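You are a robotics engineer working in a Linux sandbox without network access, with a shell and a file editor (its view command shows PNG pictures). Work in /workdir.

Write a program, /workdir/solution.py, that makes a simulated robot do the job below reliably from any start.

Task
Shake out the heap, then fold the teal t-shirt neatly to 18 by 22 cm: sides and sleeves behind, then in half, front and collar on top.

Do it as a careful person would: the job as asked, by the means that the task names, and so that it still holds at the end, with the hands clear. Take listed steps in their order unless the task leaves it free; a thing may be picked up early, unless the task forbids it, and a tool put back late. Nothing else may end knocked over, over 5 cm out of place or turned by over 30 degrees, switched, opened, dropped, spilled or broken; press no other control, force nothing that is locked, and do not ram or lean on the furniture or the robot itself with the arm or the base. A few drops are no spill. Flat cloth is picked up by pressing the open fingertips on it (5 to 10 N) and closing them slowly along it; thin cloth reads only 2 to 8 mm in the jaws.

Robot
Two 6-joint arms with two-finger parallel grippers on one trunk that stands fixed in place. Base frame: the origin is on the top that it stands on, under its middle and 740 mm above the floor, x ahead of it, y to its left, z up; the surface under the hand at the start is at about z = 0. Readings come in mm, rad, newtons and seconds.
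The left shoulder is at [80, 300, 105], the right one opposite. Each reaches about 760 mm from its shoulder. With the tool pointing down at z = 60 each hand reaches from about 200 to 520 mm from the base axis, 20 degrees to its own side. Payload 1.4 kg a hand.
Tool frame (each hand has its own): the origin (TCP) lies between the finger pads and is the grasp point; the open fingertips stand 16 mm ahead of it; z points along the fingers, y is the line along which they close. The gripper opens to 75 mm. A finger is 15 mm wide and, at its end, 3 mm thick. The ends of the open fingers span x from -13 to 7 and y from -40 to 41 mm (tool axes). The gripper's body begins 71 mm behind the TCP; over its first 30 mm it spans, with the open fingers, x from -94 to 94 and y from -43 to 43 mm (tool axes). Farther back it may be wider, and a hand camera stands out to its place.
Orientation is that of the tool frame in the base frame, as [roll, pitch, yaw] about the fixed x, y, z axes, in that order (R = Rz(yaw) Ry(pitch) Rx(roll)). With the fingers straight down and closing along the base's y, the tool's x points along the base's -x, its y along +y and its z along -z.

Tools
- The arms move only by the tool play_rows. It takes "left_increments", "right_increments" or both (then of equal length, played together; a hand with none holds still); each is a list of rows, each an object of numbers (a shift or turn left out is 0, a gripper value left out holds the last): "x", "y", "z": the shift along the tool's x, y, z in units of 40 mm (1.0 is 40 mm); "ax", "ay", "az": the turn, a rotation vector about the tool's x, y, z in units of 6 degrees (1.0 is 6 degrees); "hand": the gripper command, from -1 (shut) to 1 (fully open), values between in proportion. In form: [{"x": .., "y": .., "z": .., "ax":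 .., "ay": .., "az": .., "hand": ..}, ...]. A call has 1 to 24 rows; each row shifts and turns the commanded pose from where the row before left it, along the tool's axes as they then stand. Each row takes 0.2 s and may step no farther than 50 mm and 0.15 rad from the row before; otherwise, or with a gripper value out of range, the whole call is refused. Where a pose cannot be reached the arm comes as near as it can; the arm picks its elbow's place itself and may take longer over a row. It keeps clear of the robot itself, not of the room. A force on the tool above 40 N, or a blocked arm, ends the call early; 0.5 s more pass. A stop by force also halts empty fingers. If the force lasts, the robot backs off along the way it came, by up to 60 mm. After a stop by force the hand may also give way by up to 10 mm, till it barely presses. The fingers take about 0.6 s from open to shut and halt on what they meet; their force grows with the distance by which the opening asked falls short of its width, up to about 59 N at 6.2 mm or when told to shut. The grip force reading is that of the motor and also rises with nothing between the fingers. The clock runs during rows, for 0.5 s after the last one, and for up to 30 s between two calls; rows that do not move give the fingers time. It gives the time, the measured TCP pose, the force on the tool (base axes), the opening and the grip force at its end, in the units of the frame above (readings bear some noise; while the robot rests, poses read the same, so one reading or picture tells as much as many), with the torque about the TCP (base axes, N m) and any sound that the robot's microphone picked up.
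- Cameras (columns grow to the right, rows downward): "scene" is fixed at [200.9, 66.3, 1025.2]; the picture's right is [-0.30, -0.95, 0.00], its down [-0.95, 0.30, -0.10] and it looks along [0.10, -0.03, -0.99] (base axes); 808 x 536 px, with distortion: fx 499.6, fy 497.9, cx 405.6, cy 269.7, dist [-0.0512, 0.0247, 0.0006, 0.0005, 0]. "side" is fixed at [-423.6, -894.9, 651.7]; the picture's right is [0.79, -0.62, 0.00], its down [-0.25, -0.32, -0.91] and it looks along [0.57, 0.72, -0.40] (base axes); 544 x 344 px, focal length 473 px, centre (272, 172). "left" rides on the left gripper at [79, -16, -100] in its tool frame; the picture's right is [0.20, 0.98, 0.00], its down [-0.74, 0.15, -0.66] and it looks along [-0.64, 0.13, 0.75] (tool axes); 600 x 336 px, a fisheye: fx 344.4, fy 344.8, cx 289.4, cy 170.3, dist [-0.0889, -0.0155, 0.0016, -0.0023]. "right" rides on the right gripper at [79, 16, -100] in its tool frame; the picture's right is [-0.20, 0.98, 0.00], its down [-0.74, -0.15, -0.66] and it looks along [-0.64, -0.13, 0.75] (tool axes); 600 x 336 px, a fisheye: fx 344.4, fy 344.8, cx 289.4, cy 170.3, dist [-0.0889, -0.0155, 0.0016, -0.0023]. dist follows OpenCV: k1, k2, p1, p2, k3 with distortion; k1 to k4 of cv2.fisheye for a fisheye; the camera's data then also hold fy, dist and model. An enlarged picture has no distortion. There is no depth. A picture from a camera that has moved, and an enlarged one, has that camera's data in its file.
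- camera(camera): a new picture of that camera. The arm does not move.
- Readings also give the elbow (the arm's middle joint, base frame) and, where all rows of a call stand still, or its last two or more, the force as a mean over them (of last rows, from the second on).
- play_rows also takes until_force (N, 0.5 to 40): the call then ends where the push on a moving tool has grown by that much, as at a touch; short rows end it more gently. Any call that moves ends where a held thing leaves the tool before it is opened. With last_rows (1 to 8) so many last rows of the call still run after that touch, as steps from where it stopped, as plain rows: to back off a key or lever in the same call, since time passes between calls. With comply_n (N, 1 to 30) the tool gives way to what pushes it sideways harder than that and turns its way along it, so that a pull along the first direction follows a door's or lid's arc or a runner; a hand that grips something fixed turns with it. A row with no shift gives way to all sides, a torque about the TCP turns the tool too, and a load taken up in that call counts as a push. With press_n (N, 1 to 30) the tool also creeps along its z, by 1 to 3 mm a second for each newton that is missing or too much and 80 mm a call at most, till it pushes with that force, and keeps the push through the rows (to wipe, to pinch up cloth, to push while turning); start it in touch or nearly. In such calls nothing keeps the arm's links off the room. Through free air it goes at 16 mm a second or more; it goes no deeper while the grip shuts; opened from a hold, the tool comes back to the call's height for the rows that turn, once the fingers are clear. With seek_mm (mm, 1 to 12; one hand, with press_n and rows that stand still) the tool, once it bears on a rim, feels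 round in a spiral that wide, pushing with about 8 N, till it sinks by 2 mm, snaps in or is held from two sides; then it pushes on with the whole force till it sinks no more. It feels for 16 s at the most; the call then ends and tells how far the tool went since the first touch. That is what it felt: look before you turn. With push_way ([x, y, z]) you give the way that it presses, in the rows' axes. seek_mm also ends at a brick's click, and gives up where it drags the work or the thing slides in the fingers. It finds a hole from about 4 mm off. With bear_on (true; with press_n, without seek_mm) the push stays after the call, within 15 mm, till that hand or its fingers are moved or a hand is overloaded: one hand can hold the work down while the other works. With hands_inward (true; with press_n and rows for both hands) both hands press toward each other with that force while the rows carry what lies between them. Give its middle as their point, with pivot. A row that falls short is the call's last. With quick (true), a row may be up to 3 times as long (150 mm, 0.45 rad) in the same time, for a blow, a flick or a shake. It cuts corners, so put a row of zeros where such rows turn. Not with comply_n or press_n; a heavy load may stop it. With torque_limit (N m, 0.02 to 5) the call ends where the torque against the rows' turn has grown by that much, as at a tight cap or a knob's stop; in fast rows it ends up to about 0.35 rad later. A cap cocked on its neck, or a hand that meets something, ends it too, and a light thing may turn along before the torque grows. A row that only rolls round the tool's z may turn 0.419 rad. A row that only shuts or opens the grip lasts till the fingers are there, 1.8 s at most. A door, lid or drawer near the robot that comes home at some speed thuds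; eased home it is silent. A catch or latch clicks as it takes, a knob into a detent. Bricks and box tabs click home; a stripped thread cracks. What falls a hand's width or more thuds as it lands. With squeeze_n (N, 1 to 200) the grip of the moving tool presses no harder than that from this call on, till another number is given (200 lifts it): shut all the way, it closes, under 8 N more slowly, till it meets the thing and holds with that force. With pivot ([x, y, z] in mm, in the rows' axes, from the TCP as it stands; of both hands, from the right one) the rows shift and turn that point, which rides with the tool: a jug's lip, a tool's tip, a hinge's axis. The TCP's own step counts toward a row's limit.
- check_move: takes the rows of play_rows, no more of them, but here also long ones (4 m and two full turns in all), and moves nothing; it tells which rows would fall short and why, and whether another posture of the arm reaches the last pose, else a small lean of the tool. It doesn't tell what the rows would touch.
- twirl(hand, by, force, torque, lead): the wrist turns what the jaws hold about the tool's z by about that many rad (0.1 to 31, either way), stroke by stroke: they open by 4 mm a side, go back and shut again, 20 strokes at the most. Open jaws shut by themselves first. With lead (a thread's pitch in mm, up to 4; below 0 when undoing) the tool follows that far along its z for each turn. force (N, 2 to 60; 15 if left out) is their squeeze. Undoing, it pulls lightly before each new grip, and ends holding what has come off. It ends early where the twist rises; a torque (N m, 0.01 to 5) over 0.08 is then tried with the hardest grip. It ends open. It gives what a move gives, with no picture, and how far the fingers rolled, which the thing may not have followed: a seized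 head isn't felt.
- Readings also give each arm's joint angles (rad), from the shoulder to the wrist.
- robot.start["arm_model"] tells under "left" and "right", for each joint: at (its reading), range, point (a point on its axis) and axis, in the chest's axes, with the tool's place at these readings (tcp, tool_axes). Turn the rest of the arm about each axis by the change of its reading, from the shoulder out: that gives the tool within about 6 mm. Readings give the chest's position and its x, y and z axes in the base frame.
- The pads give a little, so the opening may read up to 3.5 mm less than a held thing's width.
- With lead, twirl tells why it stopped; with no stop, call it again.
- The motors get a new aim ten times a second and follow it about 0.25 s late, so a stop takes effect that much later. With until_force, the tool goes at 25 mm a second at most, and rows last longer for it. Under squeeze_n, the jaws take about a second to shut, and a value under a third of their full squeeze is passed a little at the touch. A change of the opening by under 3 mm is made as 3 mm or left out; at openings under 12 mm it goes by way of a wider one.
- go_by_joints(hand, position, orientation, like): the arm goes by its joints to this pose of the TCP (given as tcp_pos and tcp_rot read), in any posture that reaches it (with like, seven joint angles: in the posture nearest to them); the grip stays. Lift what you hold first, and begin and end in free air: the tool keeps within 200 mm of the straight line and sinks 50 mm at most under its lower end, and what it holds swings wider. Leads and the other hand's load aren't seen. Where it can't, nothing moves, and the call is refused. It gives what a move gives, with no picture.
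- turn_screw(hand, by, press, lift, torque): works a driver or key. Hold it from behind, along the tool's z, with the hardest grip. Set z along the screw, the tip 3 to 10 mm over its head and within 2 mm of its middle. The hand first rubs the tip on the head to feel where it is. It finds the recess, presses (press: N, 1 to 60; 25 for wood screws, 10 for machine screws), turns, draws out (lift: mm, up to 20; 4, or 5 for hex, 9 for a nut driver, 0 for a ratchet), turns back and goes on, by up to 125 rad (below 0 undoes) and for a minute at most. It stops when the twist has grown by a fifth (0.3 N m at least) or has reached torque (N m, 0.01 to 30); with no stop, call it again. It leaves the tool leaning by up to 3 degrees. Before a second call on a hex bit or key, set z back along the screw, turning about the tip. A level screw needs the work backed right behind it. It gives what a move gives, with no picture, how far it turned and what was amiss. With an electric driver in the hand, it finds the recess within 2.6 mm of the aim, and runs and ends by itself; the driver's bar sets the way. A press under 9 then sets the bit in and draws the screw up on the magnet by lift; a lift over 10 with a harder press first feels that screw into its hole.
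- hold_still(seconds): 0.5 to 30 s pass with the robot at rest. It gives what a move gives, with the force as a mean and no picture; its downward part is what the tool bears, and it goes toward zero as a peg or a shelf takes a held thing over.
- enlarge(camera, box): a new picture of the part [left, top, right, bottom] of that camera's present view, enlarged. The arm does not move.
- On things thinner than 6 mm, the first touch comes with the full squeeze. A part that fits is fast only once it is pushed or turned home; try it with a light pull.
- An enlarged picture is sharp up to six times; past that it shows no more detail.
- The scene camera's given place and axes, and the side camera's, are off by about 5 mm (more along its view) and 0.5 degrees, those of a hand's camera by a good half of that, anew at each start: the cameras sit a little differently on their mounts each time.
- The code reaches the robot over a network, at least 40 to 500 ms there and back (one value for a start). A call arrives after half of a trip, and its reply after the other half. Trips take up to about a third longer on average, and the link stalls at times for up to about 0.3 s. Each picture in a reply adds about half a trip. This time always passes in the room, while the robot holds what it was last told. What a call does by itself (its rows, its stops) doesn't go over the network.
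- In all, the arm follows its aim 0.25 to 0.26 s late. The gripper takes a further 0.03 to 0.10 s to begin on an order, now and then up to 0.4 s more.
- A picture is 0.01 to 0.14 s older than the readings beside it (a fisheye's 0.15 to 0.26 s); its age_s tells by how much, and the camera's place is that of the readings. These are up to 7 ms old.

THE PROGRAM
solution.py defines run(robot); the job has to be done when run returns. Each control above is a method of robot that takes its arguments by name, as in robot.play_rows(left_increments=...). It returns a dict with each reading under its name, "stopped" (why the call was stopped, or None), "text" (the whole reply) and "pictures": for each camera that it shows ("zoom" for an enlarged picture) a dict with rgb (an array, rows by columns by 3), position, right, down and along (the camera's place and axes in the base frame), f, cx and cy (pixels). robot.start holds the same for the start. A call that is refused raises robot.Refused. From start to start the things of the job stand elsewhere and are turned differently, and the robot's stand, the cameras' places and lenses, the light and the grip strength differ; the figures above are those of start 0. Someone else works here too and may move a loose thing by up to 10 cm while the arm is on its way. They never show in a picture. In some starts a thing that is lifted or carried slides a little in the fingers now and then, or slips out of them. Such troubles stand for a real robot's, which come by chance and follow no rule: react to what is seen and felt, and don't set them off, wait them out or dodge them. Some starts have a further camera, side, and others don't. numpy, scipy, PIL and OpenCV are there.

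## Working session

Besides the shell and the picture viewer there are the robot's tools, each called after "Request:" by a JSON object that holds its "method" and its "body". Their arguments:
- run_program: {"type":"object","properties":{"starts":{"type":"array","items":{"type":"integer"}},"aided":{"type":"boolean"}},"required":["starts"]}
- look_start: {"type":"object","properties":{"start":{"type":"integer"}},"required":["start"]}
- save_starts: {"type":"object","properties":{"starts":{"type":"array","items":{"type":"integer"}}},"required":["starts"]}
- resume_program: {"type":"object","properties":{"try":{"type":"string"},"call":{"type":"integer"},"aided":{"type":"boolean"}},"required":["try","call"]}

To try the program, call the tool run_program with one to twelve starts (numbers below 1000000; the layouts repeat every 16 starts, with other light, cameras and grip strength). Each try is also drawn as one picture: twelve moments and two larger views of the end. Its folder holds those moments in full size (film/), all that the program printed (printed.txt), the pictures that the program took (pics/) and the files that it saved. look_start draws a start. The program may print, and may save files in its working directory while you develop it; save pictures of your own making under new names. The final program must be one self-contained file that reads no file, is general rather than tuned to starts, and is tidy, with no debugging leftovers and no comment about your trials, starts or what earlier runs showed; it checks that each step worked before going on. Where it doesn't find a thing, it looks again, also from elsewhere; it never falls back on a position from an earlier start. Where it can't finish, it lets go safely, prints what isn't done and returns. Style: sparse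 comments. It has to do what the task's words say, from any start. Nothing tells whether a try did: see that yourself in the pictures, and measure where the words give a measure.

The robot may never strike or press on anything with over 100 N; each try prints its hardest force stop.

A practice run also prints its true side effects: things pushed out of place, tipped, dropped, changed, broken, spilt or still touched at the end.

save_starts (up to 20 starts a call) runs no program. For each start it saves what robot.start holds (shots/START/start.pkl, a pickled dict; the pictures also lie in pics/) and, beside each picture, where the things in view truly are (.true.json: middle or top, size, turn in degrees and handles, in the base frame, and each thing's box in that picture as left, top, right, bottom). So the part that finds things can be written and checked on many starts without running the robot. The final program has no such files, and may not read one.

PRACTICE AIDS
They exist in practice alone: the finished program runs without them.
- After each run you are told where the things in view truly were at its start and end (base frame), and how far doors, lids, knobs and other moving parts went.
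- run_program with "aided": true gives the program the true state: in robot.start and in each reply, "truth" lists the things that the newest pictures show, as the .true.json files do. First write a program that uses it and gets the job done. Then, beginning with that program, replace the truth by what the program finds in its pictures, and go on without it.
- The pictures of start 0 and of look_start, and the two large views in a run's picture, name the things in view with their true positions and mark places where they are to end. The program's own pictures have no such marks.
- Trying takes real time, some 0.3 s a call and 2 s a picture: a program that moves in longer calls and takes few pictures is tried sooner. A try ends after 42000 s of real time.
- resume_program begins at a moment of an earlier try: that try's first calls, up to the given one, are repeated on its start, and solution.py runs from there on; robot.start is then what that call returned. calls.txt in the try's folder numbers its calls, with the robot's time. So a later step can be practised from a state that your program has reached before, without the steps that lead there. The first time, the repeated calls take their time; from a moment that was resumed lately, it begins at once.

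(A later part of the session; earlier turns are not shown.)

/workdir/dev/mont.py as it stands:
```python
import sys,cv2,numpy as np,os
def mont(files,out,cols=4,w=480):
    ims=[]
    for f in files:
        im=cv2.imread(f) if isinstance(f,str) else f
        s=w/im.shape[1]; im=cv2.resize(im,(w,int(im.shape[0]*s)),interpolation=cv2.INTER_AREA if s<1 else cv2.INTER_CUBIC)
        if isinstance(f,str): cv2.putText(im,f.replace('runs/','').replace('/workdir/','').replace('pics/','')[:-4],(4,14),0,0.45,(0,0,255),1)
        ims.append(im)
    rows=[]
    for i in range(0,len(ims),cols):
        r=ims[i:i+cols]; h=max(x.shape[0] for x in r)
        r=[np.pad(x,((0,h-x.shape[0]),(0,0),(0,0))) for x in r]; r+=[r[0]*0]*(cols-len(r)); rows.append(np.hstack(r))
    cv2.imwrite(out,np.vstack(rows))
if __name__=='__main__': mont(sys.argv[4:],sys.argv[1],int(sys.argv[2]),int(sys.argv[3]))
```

```bash
cd /workdir; cut -c1-200 runs/010_start1/log.txt; echo; cut -c1-200 runs/011_start4/log.txt; python3 dev/mont.py /tmp/m.png 4 420 runs/010_start1/v*.jpg;  python3 dev/mont.py /tmp/m2.png 4 420 runs/011_start4/v*.jpg
```

```text
began 18:38:31 /workdir/runs/010_start1 {'lay': (200, 110, 5), 'flap': 'across', 'gap': 30, 'inset': 4, 'from_hem': 55, 'over': 5, 'half': 'along', 'half_u': 26, 'half_z': 110, 'shut': 0.2, 'relax': 1
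#1    v01_take_hold area 81376 print 0 open 0.57 top 43.0 [[297, 170, 2], [260, -130, 2], [488, -224, 1], [471, 196, 1], [409, -39, 15]]
    pinch left [310.97 149.15] closing 40 (asked 220) fingers [ 0. -0. -1.]
    pinch right [ 278.1  -124.11] closing 130 (asked -50) fingers [ 0.  0. -1.]
#2 [66.7|921] pinch l [306 156 100] e[-5  6  0] F[-2  1  0] o39.5 f0 | r [ 272 -127  102] e[-6 -3  2] F[-3 -3 -2] o40.1 f0
#4 [69.0|933] pinch l [313 151   2] e[2 2 9] F[1 1 6] o39.5 f0 | r [ 276 -122    3] e[-2  3 10] F[0 1 6] o39.9 f0
#5 [74.9|1032] pinch l [310 149   2] e[-1  0  9] F[0 0 7] o3.0 f60 | r [ 276 -120    3] e[-3  4 10] F[0 1 5] o2.7 f10
#6 [79.0|1093] lay_by_hem l [202 135 488] e[ 2 -4 -2] F[-1 -2 -1] o3.0 f59 | r [ 193 -139  492] e[-7  0  2] F[ 1  1 -3] o2.5 f9
   ! ['right hand out of reach, approached as far as the arm can: row 5 (row 5: joint 4 at its end (1 is at the shoulder); short by 9.0 mm and 0.035 rad)']
#7 [80.9|1118] lay_by_hem l [114 137 469] e[-186   -1  229] F[ 1 -2  2] o3.0 f60 | r [ 115 -138  474] e[0 0 0] F[0 2 3] o2.5 f9
setback: the right hand fell short
   ! ["left hand out of reach, approached as far as the arm can: row 1 (row 1: the arm can't take that pose from this posture; short by 2.0 mm and 0.209 rad)"]
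#8 [82.0|1132] spread l [114 137 469] e[0 0 0] F[ 0 -2  1] o3.0 f60 | r [ 150 -135  472] e[-95  10   2] F[-1  2 -2] o2.5 f9
setback: the left hand fell short
#9 [85.2|1169] spread l [239 139 465] e[-6 -7 -5] F[-1 -2  0] o2.9 f61 | r [ 152 -133  474] e[-93  12   4] F[1 1 0] o2.5 f9
#10 [90.0|1227] spread l [451 132  62] e[-4 -1  2] F[-2  0 -1] o2.9 f60 | r [364 -23  82] e[-91 110  22] F[-1 -2  0] o2.5 f9
#11    v02_spread area 62412 print 0 open 0.46 top 90.0 [[426, 144, 55], [334, -30, 69], [155, -97, 17], [262, 159, 23], [230, 44, 2]]
#12 [92.9|1266] regrip l [403 300 171] e[3 0 1] F[-2 -1 -1] o59.9 f0
#13    v03_regrip area 68107 print 0 open 0.49 top 90.0 [[478, 164, 12], [337, -32, 70], [155, -97, 17], [262, 159, 23], [230, 44, 2]]
    pinch left [294.8 181. ] closing -0 (asked -0) fingers [-0. -0. -1.]
#14 [96.6|1321] pinch l [300 181   2] e[5 0 9] F[ 0 -1 11] o42.0 f0
#15 [102.5|1443] pinch l [299 184   2] e[5 3 9] F[0 0 7] o4.9 f9
#16 [106.2|1511] spread l [243 127 469] e[-2  3 -1] F[0 1 2] o4.6 f8 | r [ 145 -117  472] e[-100    7    2] F[ 2 -1  1] o2.5 f9
#17 [107.5|1531] spread l [242 140 470] e[-3  1  0] F[-2 -1 -2] o4.6 f8 | r [ 149 -131  471] e[-96   9   1] F[ 0 -1  1] o2.5 f9
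#18 [108.6|1550] spread l [241 155 471] e[-4  0  1] F[-1 -1  2] o4.6 f8 | r [ 157 -146  470] e[-88  10   0] F[ 0  0 -2] o2.5 f8
   ! ["right hand out of reach, approached as far as the arm can: row 1 (row 1: the arm can't take that pose from this posture; short by 5.0 mm and 0.017 rad)"]
#19 [110.3|1578] spread l [239 172 469] e[-6  1 -1] F[ 0 -1  1] o4.6 f8 | r [ 163 -159  471] e[0 0 0] F[ 0  0 -2] o2.5 f8
setback: the right hand fell short
#20 [112.9|1619] spread l [245 174 465] e[ 0 -4 -5] F[ 1  1 -4] o4.6 f8 | r [ 241 -177  465] e[-4  1 -5] F[0 0 2] o2.5 f8
#21 [114.1|1636] spread l [245 193 470] e[ 0 -1  0] F[ 0 -1  0] o4.6 f8 | r [ 242 -191  470] e[-3  3  0] F[1 0 1] o2.5 f9
#22 [115.6|1659] spread l [246 208 469] e[ 1 -2 -1] F[ 1  0 -2] o4.6 f8 | r [ 242 -207  472] e[-3  3  2] F[0 2 2] o2.5 f9
#23 [116.7|1680] spread l [245 223 470] e[ 0 -3  0] F[-1 -2  0] o4.6 f8 | r [ 245 -221  470] e[0 5 0] F[ 0  0 -1] o2.5 f9
#24 [117.9|1696] spread l [239 237 468] e[-6 -4 -2] F[1 0 2] o4.8 f8 | r [ 241 -235  470] e[-4  7  0] F[ 0  2 -4] o2.7 f10
#25 [119.3|1714] spread l [241 250 469] e[-4 -8 -1] F[ 1 -2  1] o4.8 f9 | r [ 244 -245  471] e[-1 13  1] F[ 0  4 -3] o2.9 f12
#26 [124.0|1783] spread l [453 234  61] e[-2 -3  1] F[-2 -1  0] o4.6 f7 | r [ 448 -228   63] e[-7 10  3] F[-4  1 -2] o2.5 f9
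#27    v04_spread area 65028 print 0 open 0.42 top 82.0 [[408, -40, 5], [434, -220, 67], [304, -87, 4], [443, 216, 67], [380, 139, 2]]
#28 [126.7|1822] regrip l [403 300 177] e[3 0 7] F[1 0 0] o59.7 f0
#29    v05_regrip area 67073 print 0 open 0.45 top 72.0 [[407, -45, 5], [434, -219, 67], [304, -91, 4], [529, 207, 7], [381, 127, 2]]
#30 [128.7|1848] regrip l [403 300 177] e[3 0 7] F[ 0 -1  0] o59.7 f0
#31    v06_regrip area 67085 print 0 open 0.45 top 72.0 [[407, -45, 5], [434, -220, 67], [304, -91, 4], [529, 207, 7], [381, 127, 2]]
setback: the place to pinch is out of reach
#32 [131.2|1890] let_go l [301 415 166] e[11  5  1] F[2 1 2] o74.7 f0
#33 [136.2|1971] take_tail r [255 197 543] e[-5 -3  3] F[ 1 -1 -2] o2.3 f8
#34 [139.7|2033] take_tail r [ 282 -308  102] e[2 2 7] F[1 1 3] o2.3 f8
#35    v07_take_tail area 56557 print 0 open 0.38 top 107.0 [[298, -114, 1], [275, -300, 103], [253, -109, 1], [339, 129, 1], [227, 78, 2]]
    pinch left [333.46 121.39] closing 126 (asked -54) fingers [ 0.  0. -1.]
#36 [143.2|2101] pinch l [339 123   1] e[6 2 8] F[1 1 4] o44.6 f0
#37 [145.1|2137] pinch l [339 124   1] e[6 2 8] F[1 1 3] o2.5 f60
#38 [148.6|2198] spread l [247 214 469] e[ 2 -1 -1] F[ 1  2 -1] o2.5 f60 | r [ 246 -213  472] e[1 2 2] F[ 0  0 -1] o2.3 f8
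#39 [149.7|2219] spread l [242 229 469] e[-3 -2 -1] F[-1 -1  2] o2.5 f60 | r [ 244 -229  470] e[-1  2  0] F[0 2 4] o2.5 f8
#40 [151.0|2239] spread l [243 242 469] e[-2 -5 -1] F[ 0  1 -1] o2.5 f60 | r [ 246 -241  470] e[1 6 0] F[-1  2  3] o2.5 f9
#41 [155.6|2329] spread l [455 227  61] e[ 0 -5  1] F[-3  0 -1] o2.5 f60 | r [ 450 -226   64] e[-5  6  4] F[-4  0 -1] o2.3 f8
#42    v08_spread area 74046 print 0 open 0.5 top 77.0 [[383, -37, 4], [437, -218, 67], [262, -128, 2], [451, 227, 59], [309, 118, 3]]
#43 [158.6|2401] regrip l [403 299 173] e[ 3 -1  3] F[-4 -1 -3] o59.9 f0
#44    v09_regrip area 74740 print 0 open 0.51 top 71.0 [[383, -37, 4], [438, -218, 67], [262, -128, 1], [454, 223, 1], [309, 118, 4]]
    pinch left [309.45  79.71] closing 69 (asked 69) fingers [ 0. -0. -1.]
#45 [161.8|2469] pinch l [314  78   3] e[ 5 -2 10] F[2 0 5] o41.8 f0
#46 [167.7|2617] pinch l [314  78   3] e[ 4 -2 10] F[ 0 -1  4] o3.6 f9
#47 [170.6|2680] spread l [243 179 466] e[-2  2 -4] F[ 1  2 -1] o3.4 f9 | r [ 240 -175  469] e[-5  3 -1] F[ 1 -2  2] o2.3 f8
#48 [171.8|2702] spread l [243 193 470] e[-2 -1  0] F[0 0 2] o3.6 f9 | r [ 243 -191  471] e[-2  3  1] F[ 0  1 -1] o2.3 f8
#49 [172.9|2724] spread l [245 205 469] e[ 0 -5 -1] F[ 1  1 -3] o3.6 f9 | r [ 246 -203  471] e[1 7 1] F[ 0  2 -3] o2.5 f9
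#50 [174.0|2744] spread l [246 217 469] e[ 1 -9 -1] F[ 0 -4 -2] o3.8 f10 | r [ 247 -216  472] e[ 2 10  2] F[ 0  3 -1] o2.5 f9
#51 [178.6|2838] spread l [455 202  65] e[ 0 -4  5] F[-1 -1  1] o3.6 f8 | r [ 451 -202   63] e[-4  4  3] F[-2  1 -1] o2.3 f8
#52    v10_spread area 51179 print 105 open 0.34 top 82.0 [[377, -112, 7], [440, -194, 67], [369, 77, 19], [387, 179, 1], [444, 211, 43]]
#53 [181.6|2913] regrip l [398 298 171] e[-2 -2  1] F[-3 -1 -3] o60.2 f0
#54    v11_regrip area 52677 print 0 open 0.36 top 69.0 [[376, -112, 7], [441, -194, 67], [369, 73, 18], [387, 179, 1], [464, 219, 21]]
    pinch left [355.7  189.31] closing 50 (asked 50) fingers [ 0. -0. -1.]
#55 [184.8|2980] pinch l [362 187   3] e[ 6 -2 10] F[ 0 -1  7] o42.2 f0
#56 [186.7|3018] pinch l [361 187   3] e[ 6 -2 10] F[2 0 6] o5.5 f38
#57 [189.4|3071] spread l [243 205 464] e[-2 -5 -6] F[ 1  0 -3] o5.5 f38 | r [ 247 -204  470] e[2 6 0] F[ 1 -1 -3] o2.3 f8
#58 [190.7|3094] spread l [242 222 468] e[-3 -5 -2] F[ 0 -2 -2] o5.5 f38 | r [ 246 -220  471] e[1 6 1] F[ 0  3 -1] o2.3 f8
#59 [192.2|3137] spread l [239 236 466] e[-6 -7 -4] F[ 1 -1  1] o5.5 f38 | r [ 242 -233  472] e[-3  9  2] F[ 1  0 -4] o2.5 f9
#60 [196.9|3294] spread l [450 221  62] e[-5 -4  2] F[-4 -1 -1] o5.5 f38 | r [ 448 -223   62] e[-7  2  2] F[-3  0 -2] o2.3 f9
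#61    v12_spread area 40051 print 306 open 0.31 top 81.0 [[350, -32, 4], [438, -214, 67], [383, -56, 1], [472, 211, 59], [412, 151, 5]]
Traceback (most recent call last):
  File "solution.py", line 860, in run
    try: experiment(Job(Spy(robot)))
         ~~~~~~~~~~^^^^^^^^^^^^^^^^^
  File "solution.py", line 871, in experiment
    job.shake_out()
    ~~~~~~~~~~~~~^^
  File "solution.py", line 539, in shake_out
    self.spread()
    ~~~~~~~~~~~^^
  File "solution.py", line 632, in spread
    self.set_down([OTHER[self.latest]])
    ~~~~~~~~~~~~~^^^^^^^^^^^^^^^^^^^^^^
  File "solution.py", line 656, in set_down
    self.let_go(*sides)
    ~~~~~~~~~~~^^^^^^^^
  File "solution.py", line 487, in let_go
    self.arms.move(self.opening(sides), *self.retreat(sides))
    ~~~~~~~~~~~~~~^^^^^^^^^^^^^^^^^^^^^^^^^^^^^^^^^^^^^^^^^^^
  File "solution.py", line 813, in move
    if self.state['clock'] > LIMIT[0]: raise Timeout()
                                       ^^^^^^^^^^^^^^^
<run_path>.Timeout


began 19:37:34 /workdir/runs/011_start4 {'lay': (330, 150, 4), 'flap': 'along', 'gap': 36, 'inset': 4, 'from_hem': 55, 'over': 5, 'half': 'across', 'half_u': 22, 'half_z': 110, 'shut': 0, 'relax': 10,
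#1    v01_take_hold area 85221 print 0 open 0.59 top 43.0 [[277, 165, 5], [252, -149, 8], [504, -224, 7], [477, 161, 3], [412, -63, 7]]
    pinch left [293.54 142.55] closing 40 (asked 220) fingers [ 0. -0. -1.]
    pinch right [ 273.02 -134.03] closing 130 (asked -50) fingers [ 0.  0. -1.]
#2 [50.2|875] pinch l [290 145 103] e[-3  2  3] F[-1  3 -1] o39.8 f0 | r [ 264 -134  102] e[-9  1  2] F[ 1 -1  0] o40.0 f0
#4 [51.9|895] pinch l [295 140   2] e[ 2 -3  9] F[2 0 7] o39.8 f0 | r [ 269 -128    3] e[-4  6 10] F[0 2 8] o39.9 f0
#5 [57.5|1042] pinch l [293 138   2] e[ 0 -5  9] F[ 1 -2  6] o3.0 f55 | r [ 269 -128    3] e[-4  6 10] F[0 1 4] o2.9 f10
#6 [61.4|1126] lay_by_hem l [334 137 490] e[4 0 0] F[-1 -2 -3] o3.0 f55 | r [ 328 -133  496] e[-2  4  6] F[-1  0 -4] o2.7 f8
#7 [64.2|1173] lay_by_hem l [299 132 245] e[-1 -4  5] F[-1  0 -1] o3.0 f55 | r [ 297 -132  250] e[-3  4 10] F[ 0 -1 -2] o2.7 f8
#8    v02_lay_by_hem area 54380 print 46 open 0.34 top 262.0 [[294, 160, 246], [286, -141, 251], [191, -149, 7], [316, 170, 1], [155, 7, 2]]
touched 156.0
#10 [66.8|1228] lay_by_hem l [520 130  28] e[ 0 -7  8] F[ 2 -2  2] o3.0 f55 | r [ 514 -124   30] e[-6 13 10] F[-2 -1  0] o2.7 f9
#11    v03_lay_by_hem area 94478 print 18 open 0.69 top 46.0 [[532, 152, 37], [517, -134, 36], [207, -146, 17], [320, 175, 1], [157, 9, 3]]
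laid 158.0 [519.7  130.01  28.1 ] 18
#13 [71.0|1271] lay_by_hem l [294 415 165] e[4 5 0] F[2 0 2] o75.0 f0 | r [ 289 -408  165] e[-1  2  0] F[0 0 0] o75.0 f0
#14    v04_fold_sleeves area 106057 print 16 open 0.73 top 35.0 [[526, 162, 10], [525, -139, 21], [206, -146, 16], [320, 175, 1], [157, 9, 2]]
frame [160.08  -7.87] [1.   0.03] 276.8810670404968 14.881067040496816 378.9563195344193
    pinch left [314.15 172.74] closing -6 (asked -6) fingers [-0. -0. -1.]
    pinch right [ 230.63 -161.02] closing 161 (asked 161) fingers [ 0.  0. -1.]
#16 [73.9|1283] pinch l [309 177  99] e[-5  4 -1] F[1 1 0] o40.0 f0 | r [ 222 -160  103] e[-9  1  3] F[ 0 -1 -1] o40.0 f0
#18 [75.5|1299] pinch l [317 170   2] e[ 3 -3  9] F[0 0 6] o40.0 f0 | r [ 225 -155    3] e[-6  6 10] F[0 1 9] o39.9 f0
#19 [81.1|1393] pinch l [315 171   2] e[ 1 -1  9] F[ 0 -1  8] o3.2 f55 | r [ 229 -157    3] e[-2  4 10] F[0 0 6] o4.5 f18
#20 [82.9|1418] fold_sleeves l [272 204  12] e[ 4 -8  2] F[ 0 -1  1] o3.2 f55 | r [ 279 -210   15] e[-2 11  5] F[0 1 1] o4.5 f18
#21 [85.9|1451] let_go r [ 287 -406  165] e[-3  4  0] F[1 1 0] o75.0 f0
#22    v05_fold_sleeves area 92821 print 28 open 0.72 top 44.0 [[552, 150, 25], [516, -139, 23], [266, -203, 37], [272, 208, 19], [201, -11, 2]]
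#24 [88.6|1488] turn_sleeve l [282 -24  28] e[ 4 -1  8] F[0 1 1] o3.2 f55
#25 [92.0|1511] let_go l [289 411 163] e[-1  1 -2] F[-2 -2 -2] o75.0 f0
#26    v06_fold_sleeves area 74864 print 10 open 0.52 top 44.0 [[551, 82, 2], [516, -136, 23], [267, -203, 37], [287, -11, 37], [198, -13, 2]]
    pinch right [ 268.6  -199.58] closing 178 (asked 178) fingers [ 0.  0. -1.]
#28 [95.6|1528] pinch r [ 265 -194    2] e[-3  6  9] F[-2  1  9] o39.8 f0
#29 [97.8|1566] pinch r [ 270 -194    2] e[1 5 9] F[0 0 4] o4.7 f55
#30 [99.7|1602] turn_sleeve r [260  -5  28] e[-4  1  8] F[1 0 2] o4.7 f55
#31 [103.1|1642] let_go r [ 285 -407  165] e[-5  3  0] F[-3  2 -2] o74.6 f0
#32    v07_fold_flap area 51991 print 0 open 0.38 top 66.0 [[554, 77, 3], [475, -139, 18], [238, -11, 59], [299, 4, 27], [202, -11, 3]]
flap left 323.9563195344193 95.5352500268096
#34    v08_fold_flap area 52000 print 7 open 0.38 top 66.0 [[554, 77, 3], [475, -139, 18], [238, -11, 59], [299, 4, 27], [202, -11, 3]]
flap right 323.9563195344193 139.56895582947297
    pinch right [ 487.61 -124.89] closing -164 (asked 2) fingers [-0.  0. -1.]
#36 [106.7|1654] pinch r [ 483 -122  107] e[-4  3  7] F[-5 -3 -3] o35.6 f0
#38 [108.3|1665] pinch r [ 484 -120    5] e[-4  5 12] F[0 0 2] o35.6 f0
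#39 [109.3|1683] pinch r [ 484 -120    4] e[-3  5 11] F[ 0 -1  3] o3.2 f55
#40 [111.0|1722] fold_flap r [482 -55  25] e[-4  2  7] F[-6 -5 -2] o3.2 f55
#41    v09_fold_flap area 42964 print 0 open 0.35 top 65.0 [[557, 71, 3], [486, -74, 27], [238, -12, 59], [299, 4, 27], [202, -11, 3]]
#43 [112.8|1765] fold_flap r [483 -55  25] e[-3  2  7] F[2 1 0] o30.2 f0
#44 [115.8|1796] fold_flap r [ 286 -407  160] e[-4  3 -5] F[ 1  0 -3] o74.5 f0
#45    v10_fold_in_half area 47874 print 0 open 0.35 top 65.0 [[557, 71, 3], [492, -72, 32], [238, -12, 59], [299, 4, 27], [202, -11, 3]]
strip [190.84 -13.06] [0.99 0.1 ] 138.29471012934192 34.70528987065808 374.52749417012035
    pinch left [206.09  54.82] closing 116 (asked 96) fingers [-0.32 -0.16 -0.93]
    pinch right [219.37 -76.51] closing 76 (asked 96) fingers [-0.23  0.06 -0.97]
#47 [118.4|1806] pinch l [207  59  99] e[ 1  4 -1] F[-3  1 -2] o36.0 f0 | r [214 -78 103] e[-6 -2  3] F[-2 -3 -1] o35.5 f0
#49 [120.0|1820] pinch l [210  50   6] e[ 4 -5 13] F[2 1 6] o35.9 f0 | r [217 -69   4] e[-2  7 11] F[2 0 5] o35.4 f0
#50 [121.2|1842] pinch l [211  46   7] e[ 5 -9 14] F[1 0 5] o2.3 f55 | r [218 -64   5] e[-2 12 12] F[1 0 4] o2.0 f55
#51    v11_fold_in_half area 33052 print 1 open 0.35 top 69.0 [[556, 71, 2], [491, -71, 33], [225, -29, 58], [286, 1, 30], [199, -13, 2]]
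half 375.63987847285244 353.63987847285244
#53 [124.9|1928] fold_in_half l [537  83  42] e[ 1 -5 14] F[ 0 -1  1] o2.1 f55 | r [542 -32  30] e[-7 11  2] F[3 2 1] o2.0 f54
#54    v12_fold_in_half area 26633 print 3770 open 0.19 top 68.0 [[568, 79, 1], [512, -75, 24], [564, 8, 1], [552, 29, 13], [521, 19, 46]]
#56 [126.2|1959] fold_in_half l [535  84  39] e[-1 -4 11] F[ 1 -1  1] o30.2 f0 | r [543 -36  29] e[-6  7  1] F[1 1 1] o29.9 f0
#57 [128.7|1990] survey l [292 409 161] e[ 2 -1 -4] F[ 2  0 -1] o74.8 f0 | r [ 288 -407  164] e[-2  3 -1] F[-1  2 -2] o74.8 f0
#58    v13_fold_in_half area 29006 print 4024 open 0.2 top 66.0 [[567, 79, 2], [512, -75, 24], [564, 9, 1], [550, 29, 14], [519, 22, 53]]
folded ((520.2445068359375, 21.452552795410156), (201.03036499023438, 190.1800079345703), 19.983104705810547) 29006 4024
```

View /tmp/m.png

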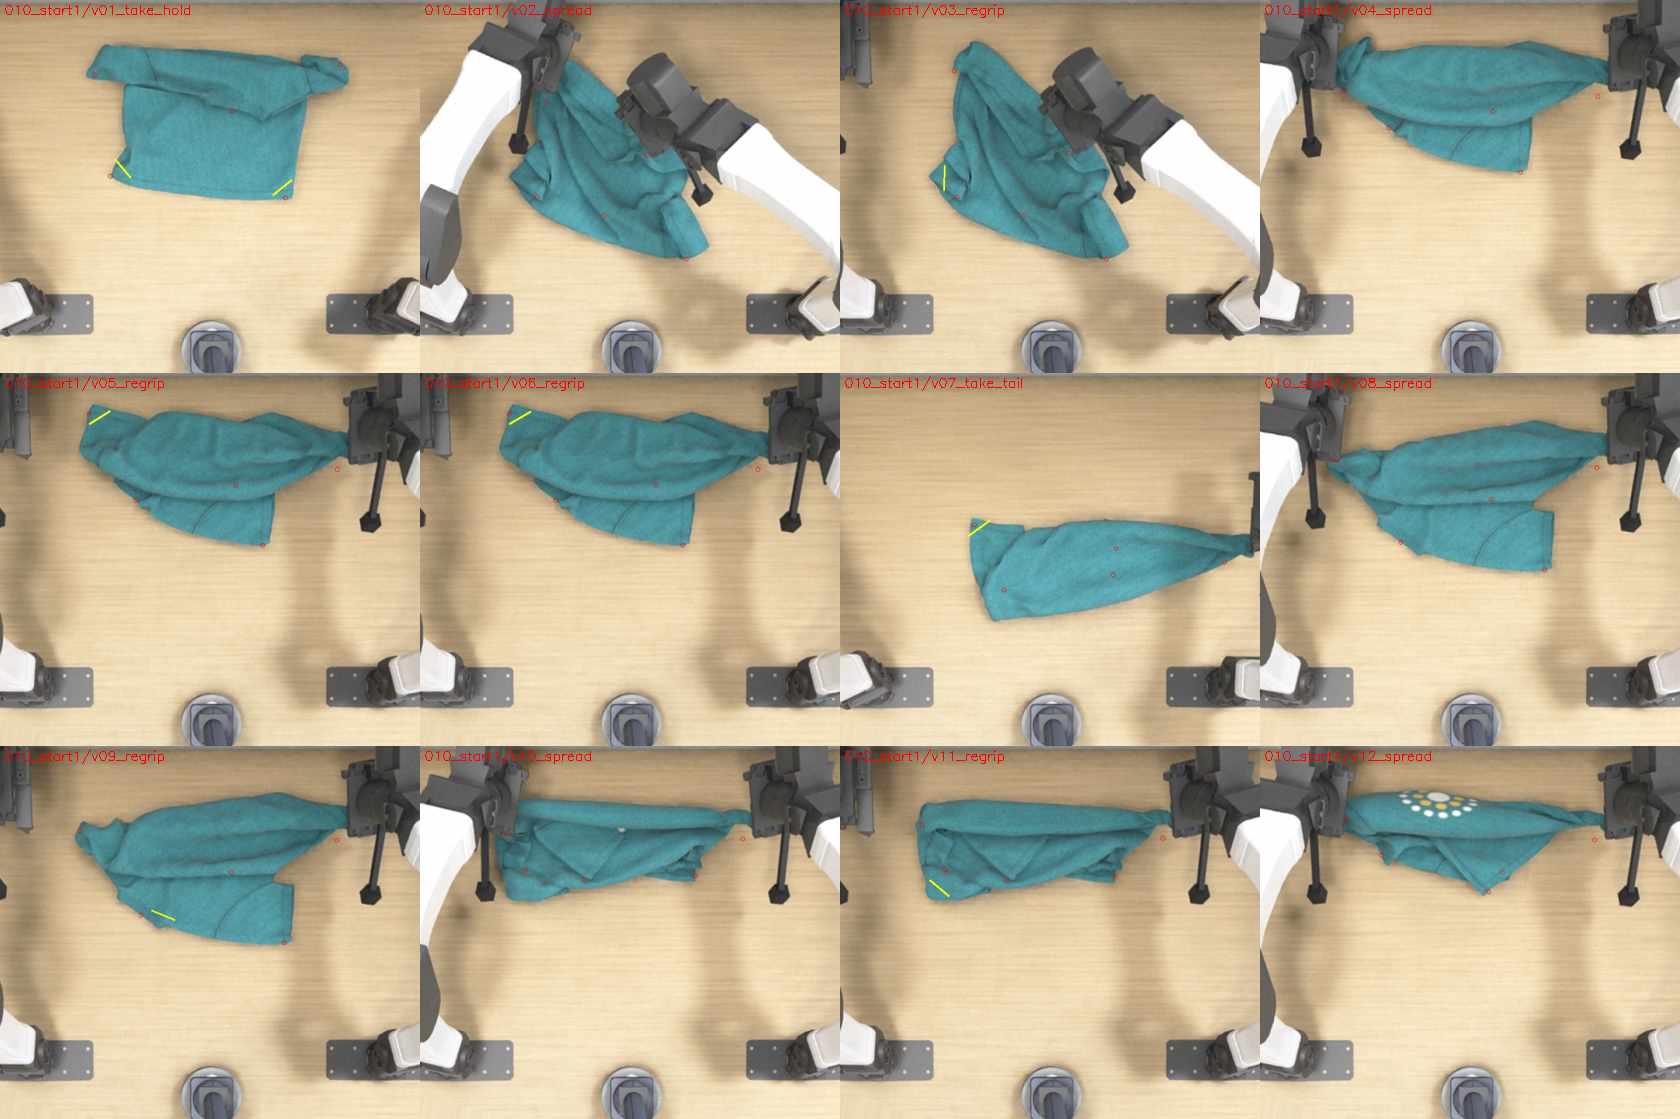

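View /tmp/m2.png

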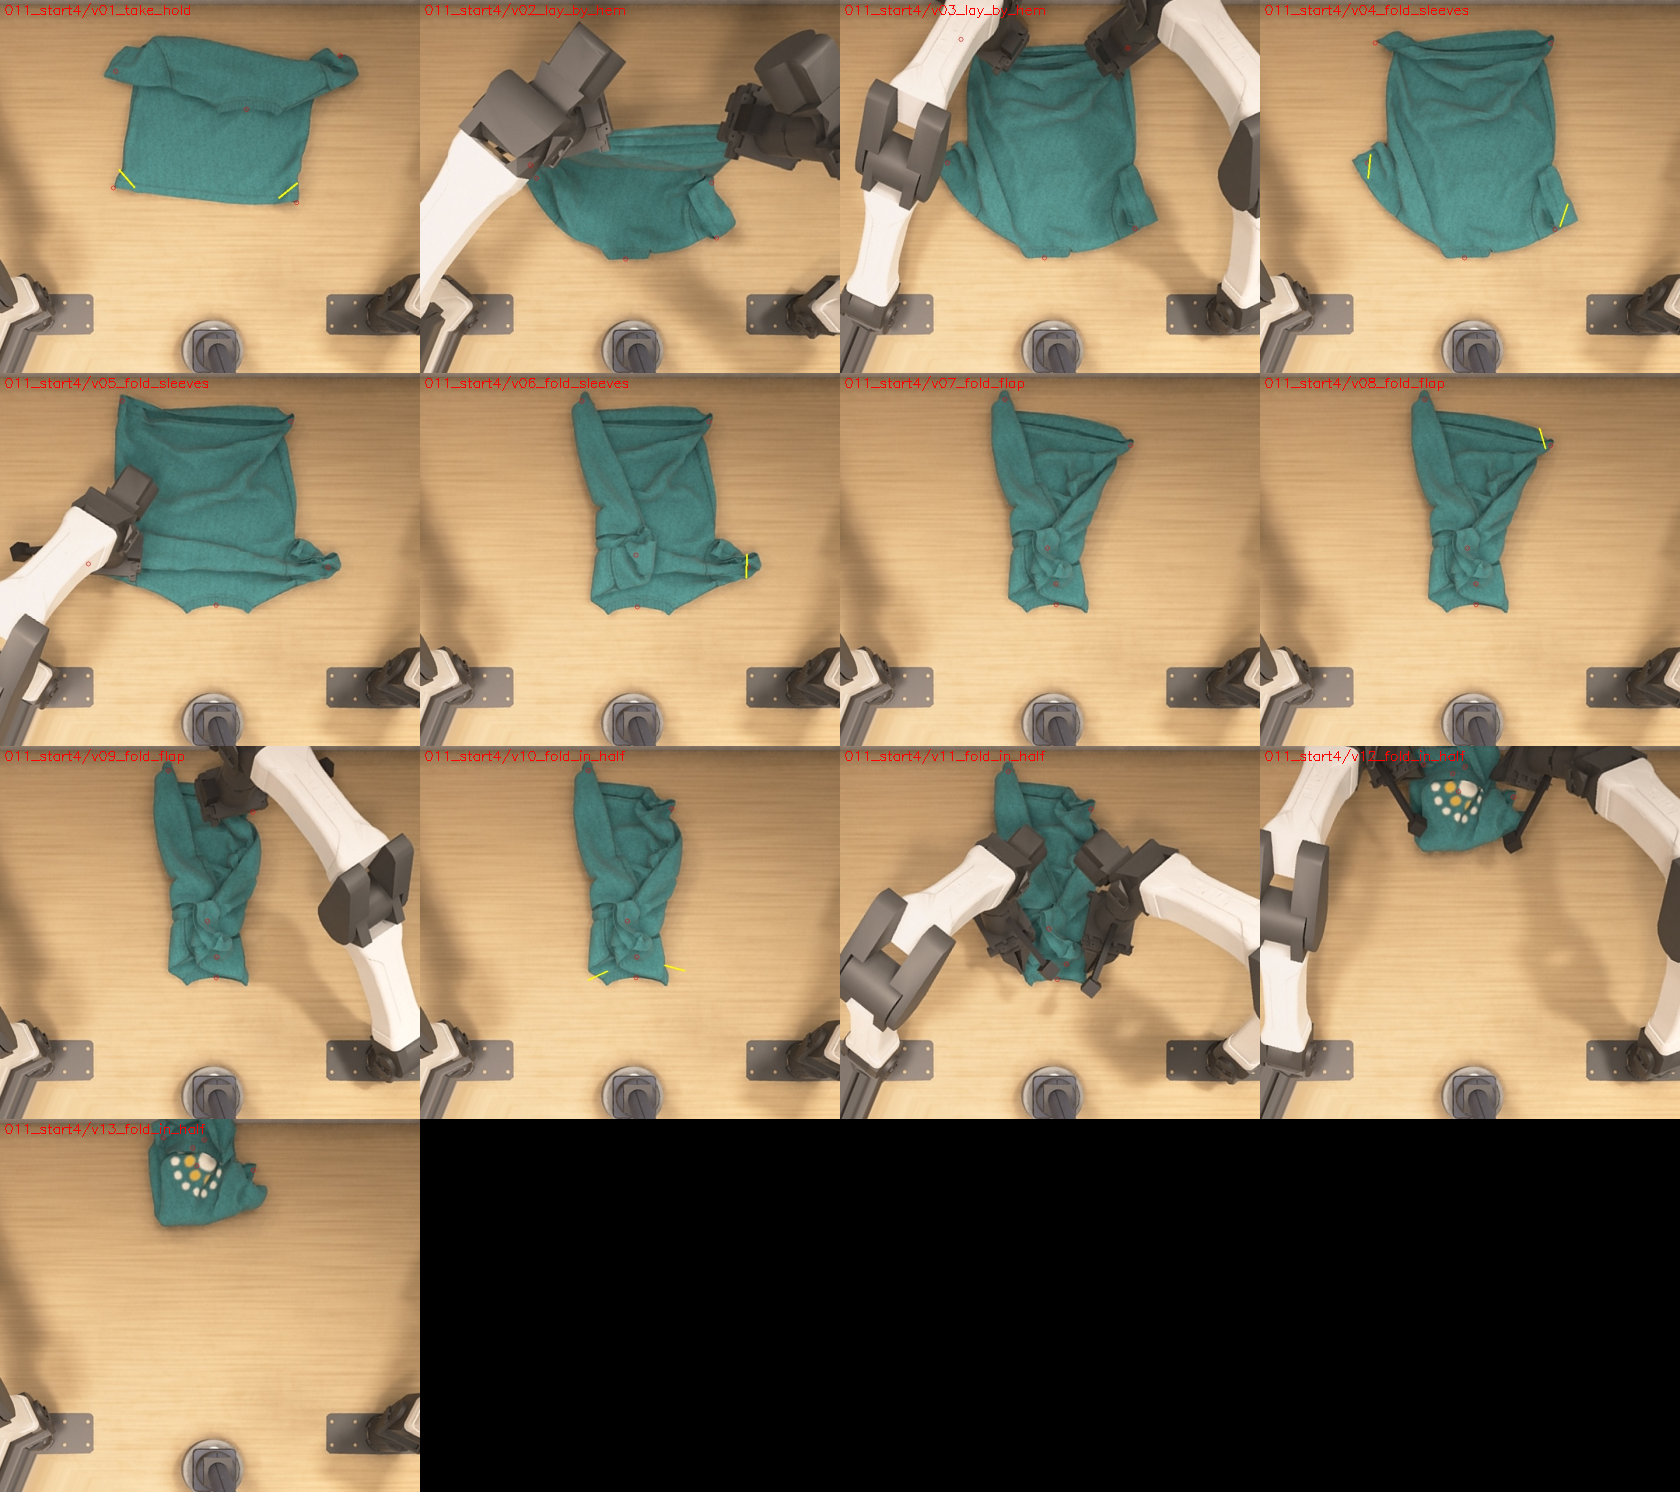

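```bash
cd /workdir; which gcc cc clang tcc g++ as ld rustc go node java gfortran 2>/dev/null; python3 --version; pip list 2>/dev/null; lscpu | grep -E 'Model name|Flags' | cut -c1-900; python3 dev/mont.py /tmp/m.png 3 560 runs/011_start4/z04*.jpg runs/011_start4/z05*.jpg runs/011_start4/z06*.jpg runs/011_start4/z07*.jpg runs/011_start4/z10*.jpg runs/011_start4/z13*.jpg
```

```text
Python 3.13.15bash: lscpu: command not found
```

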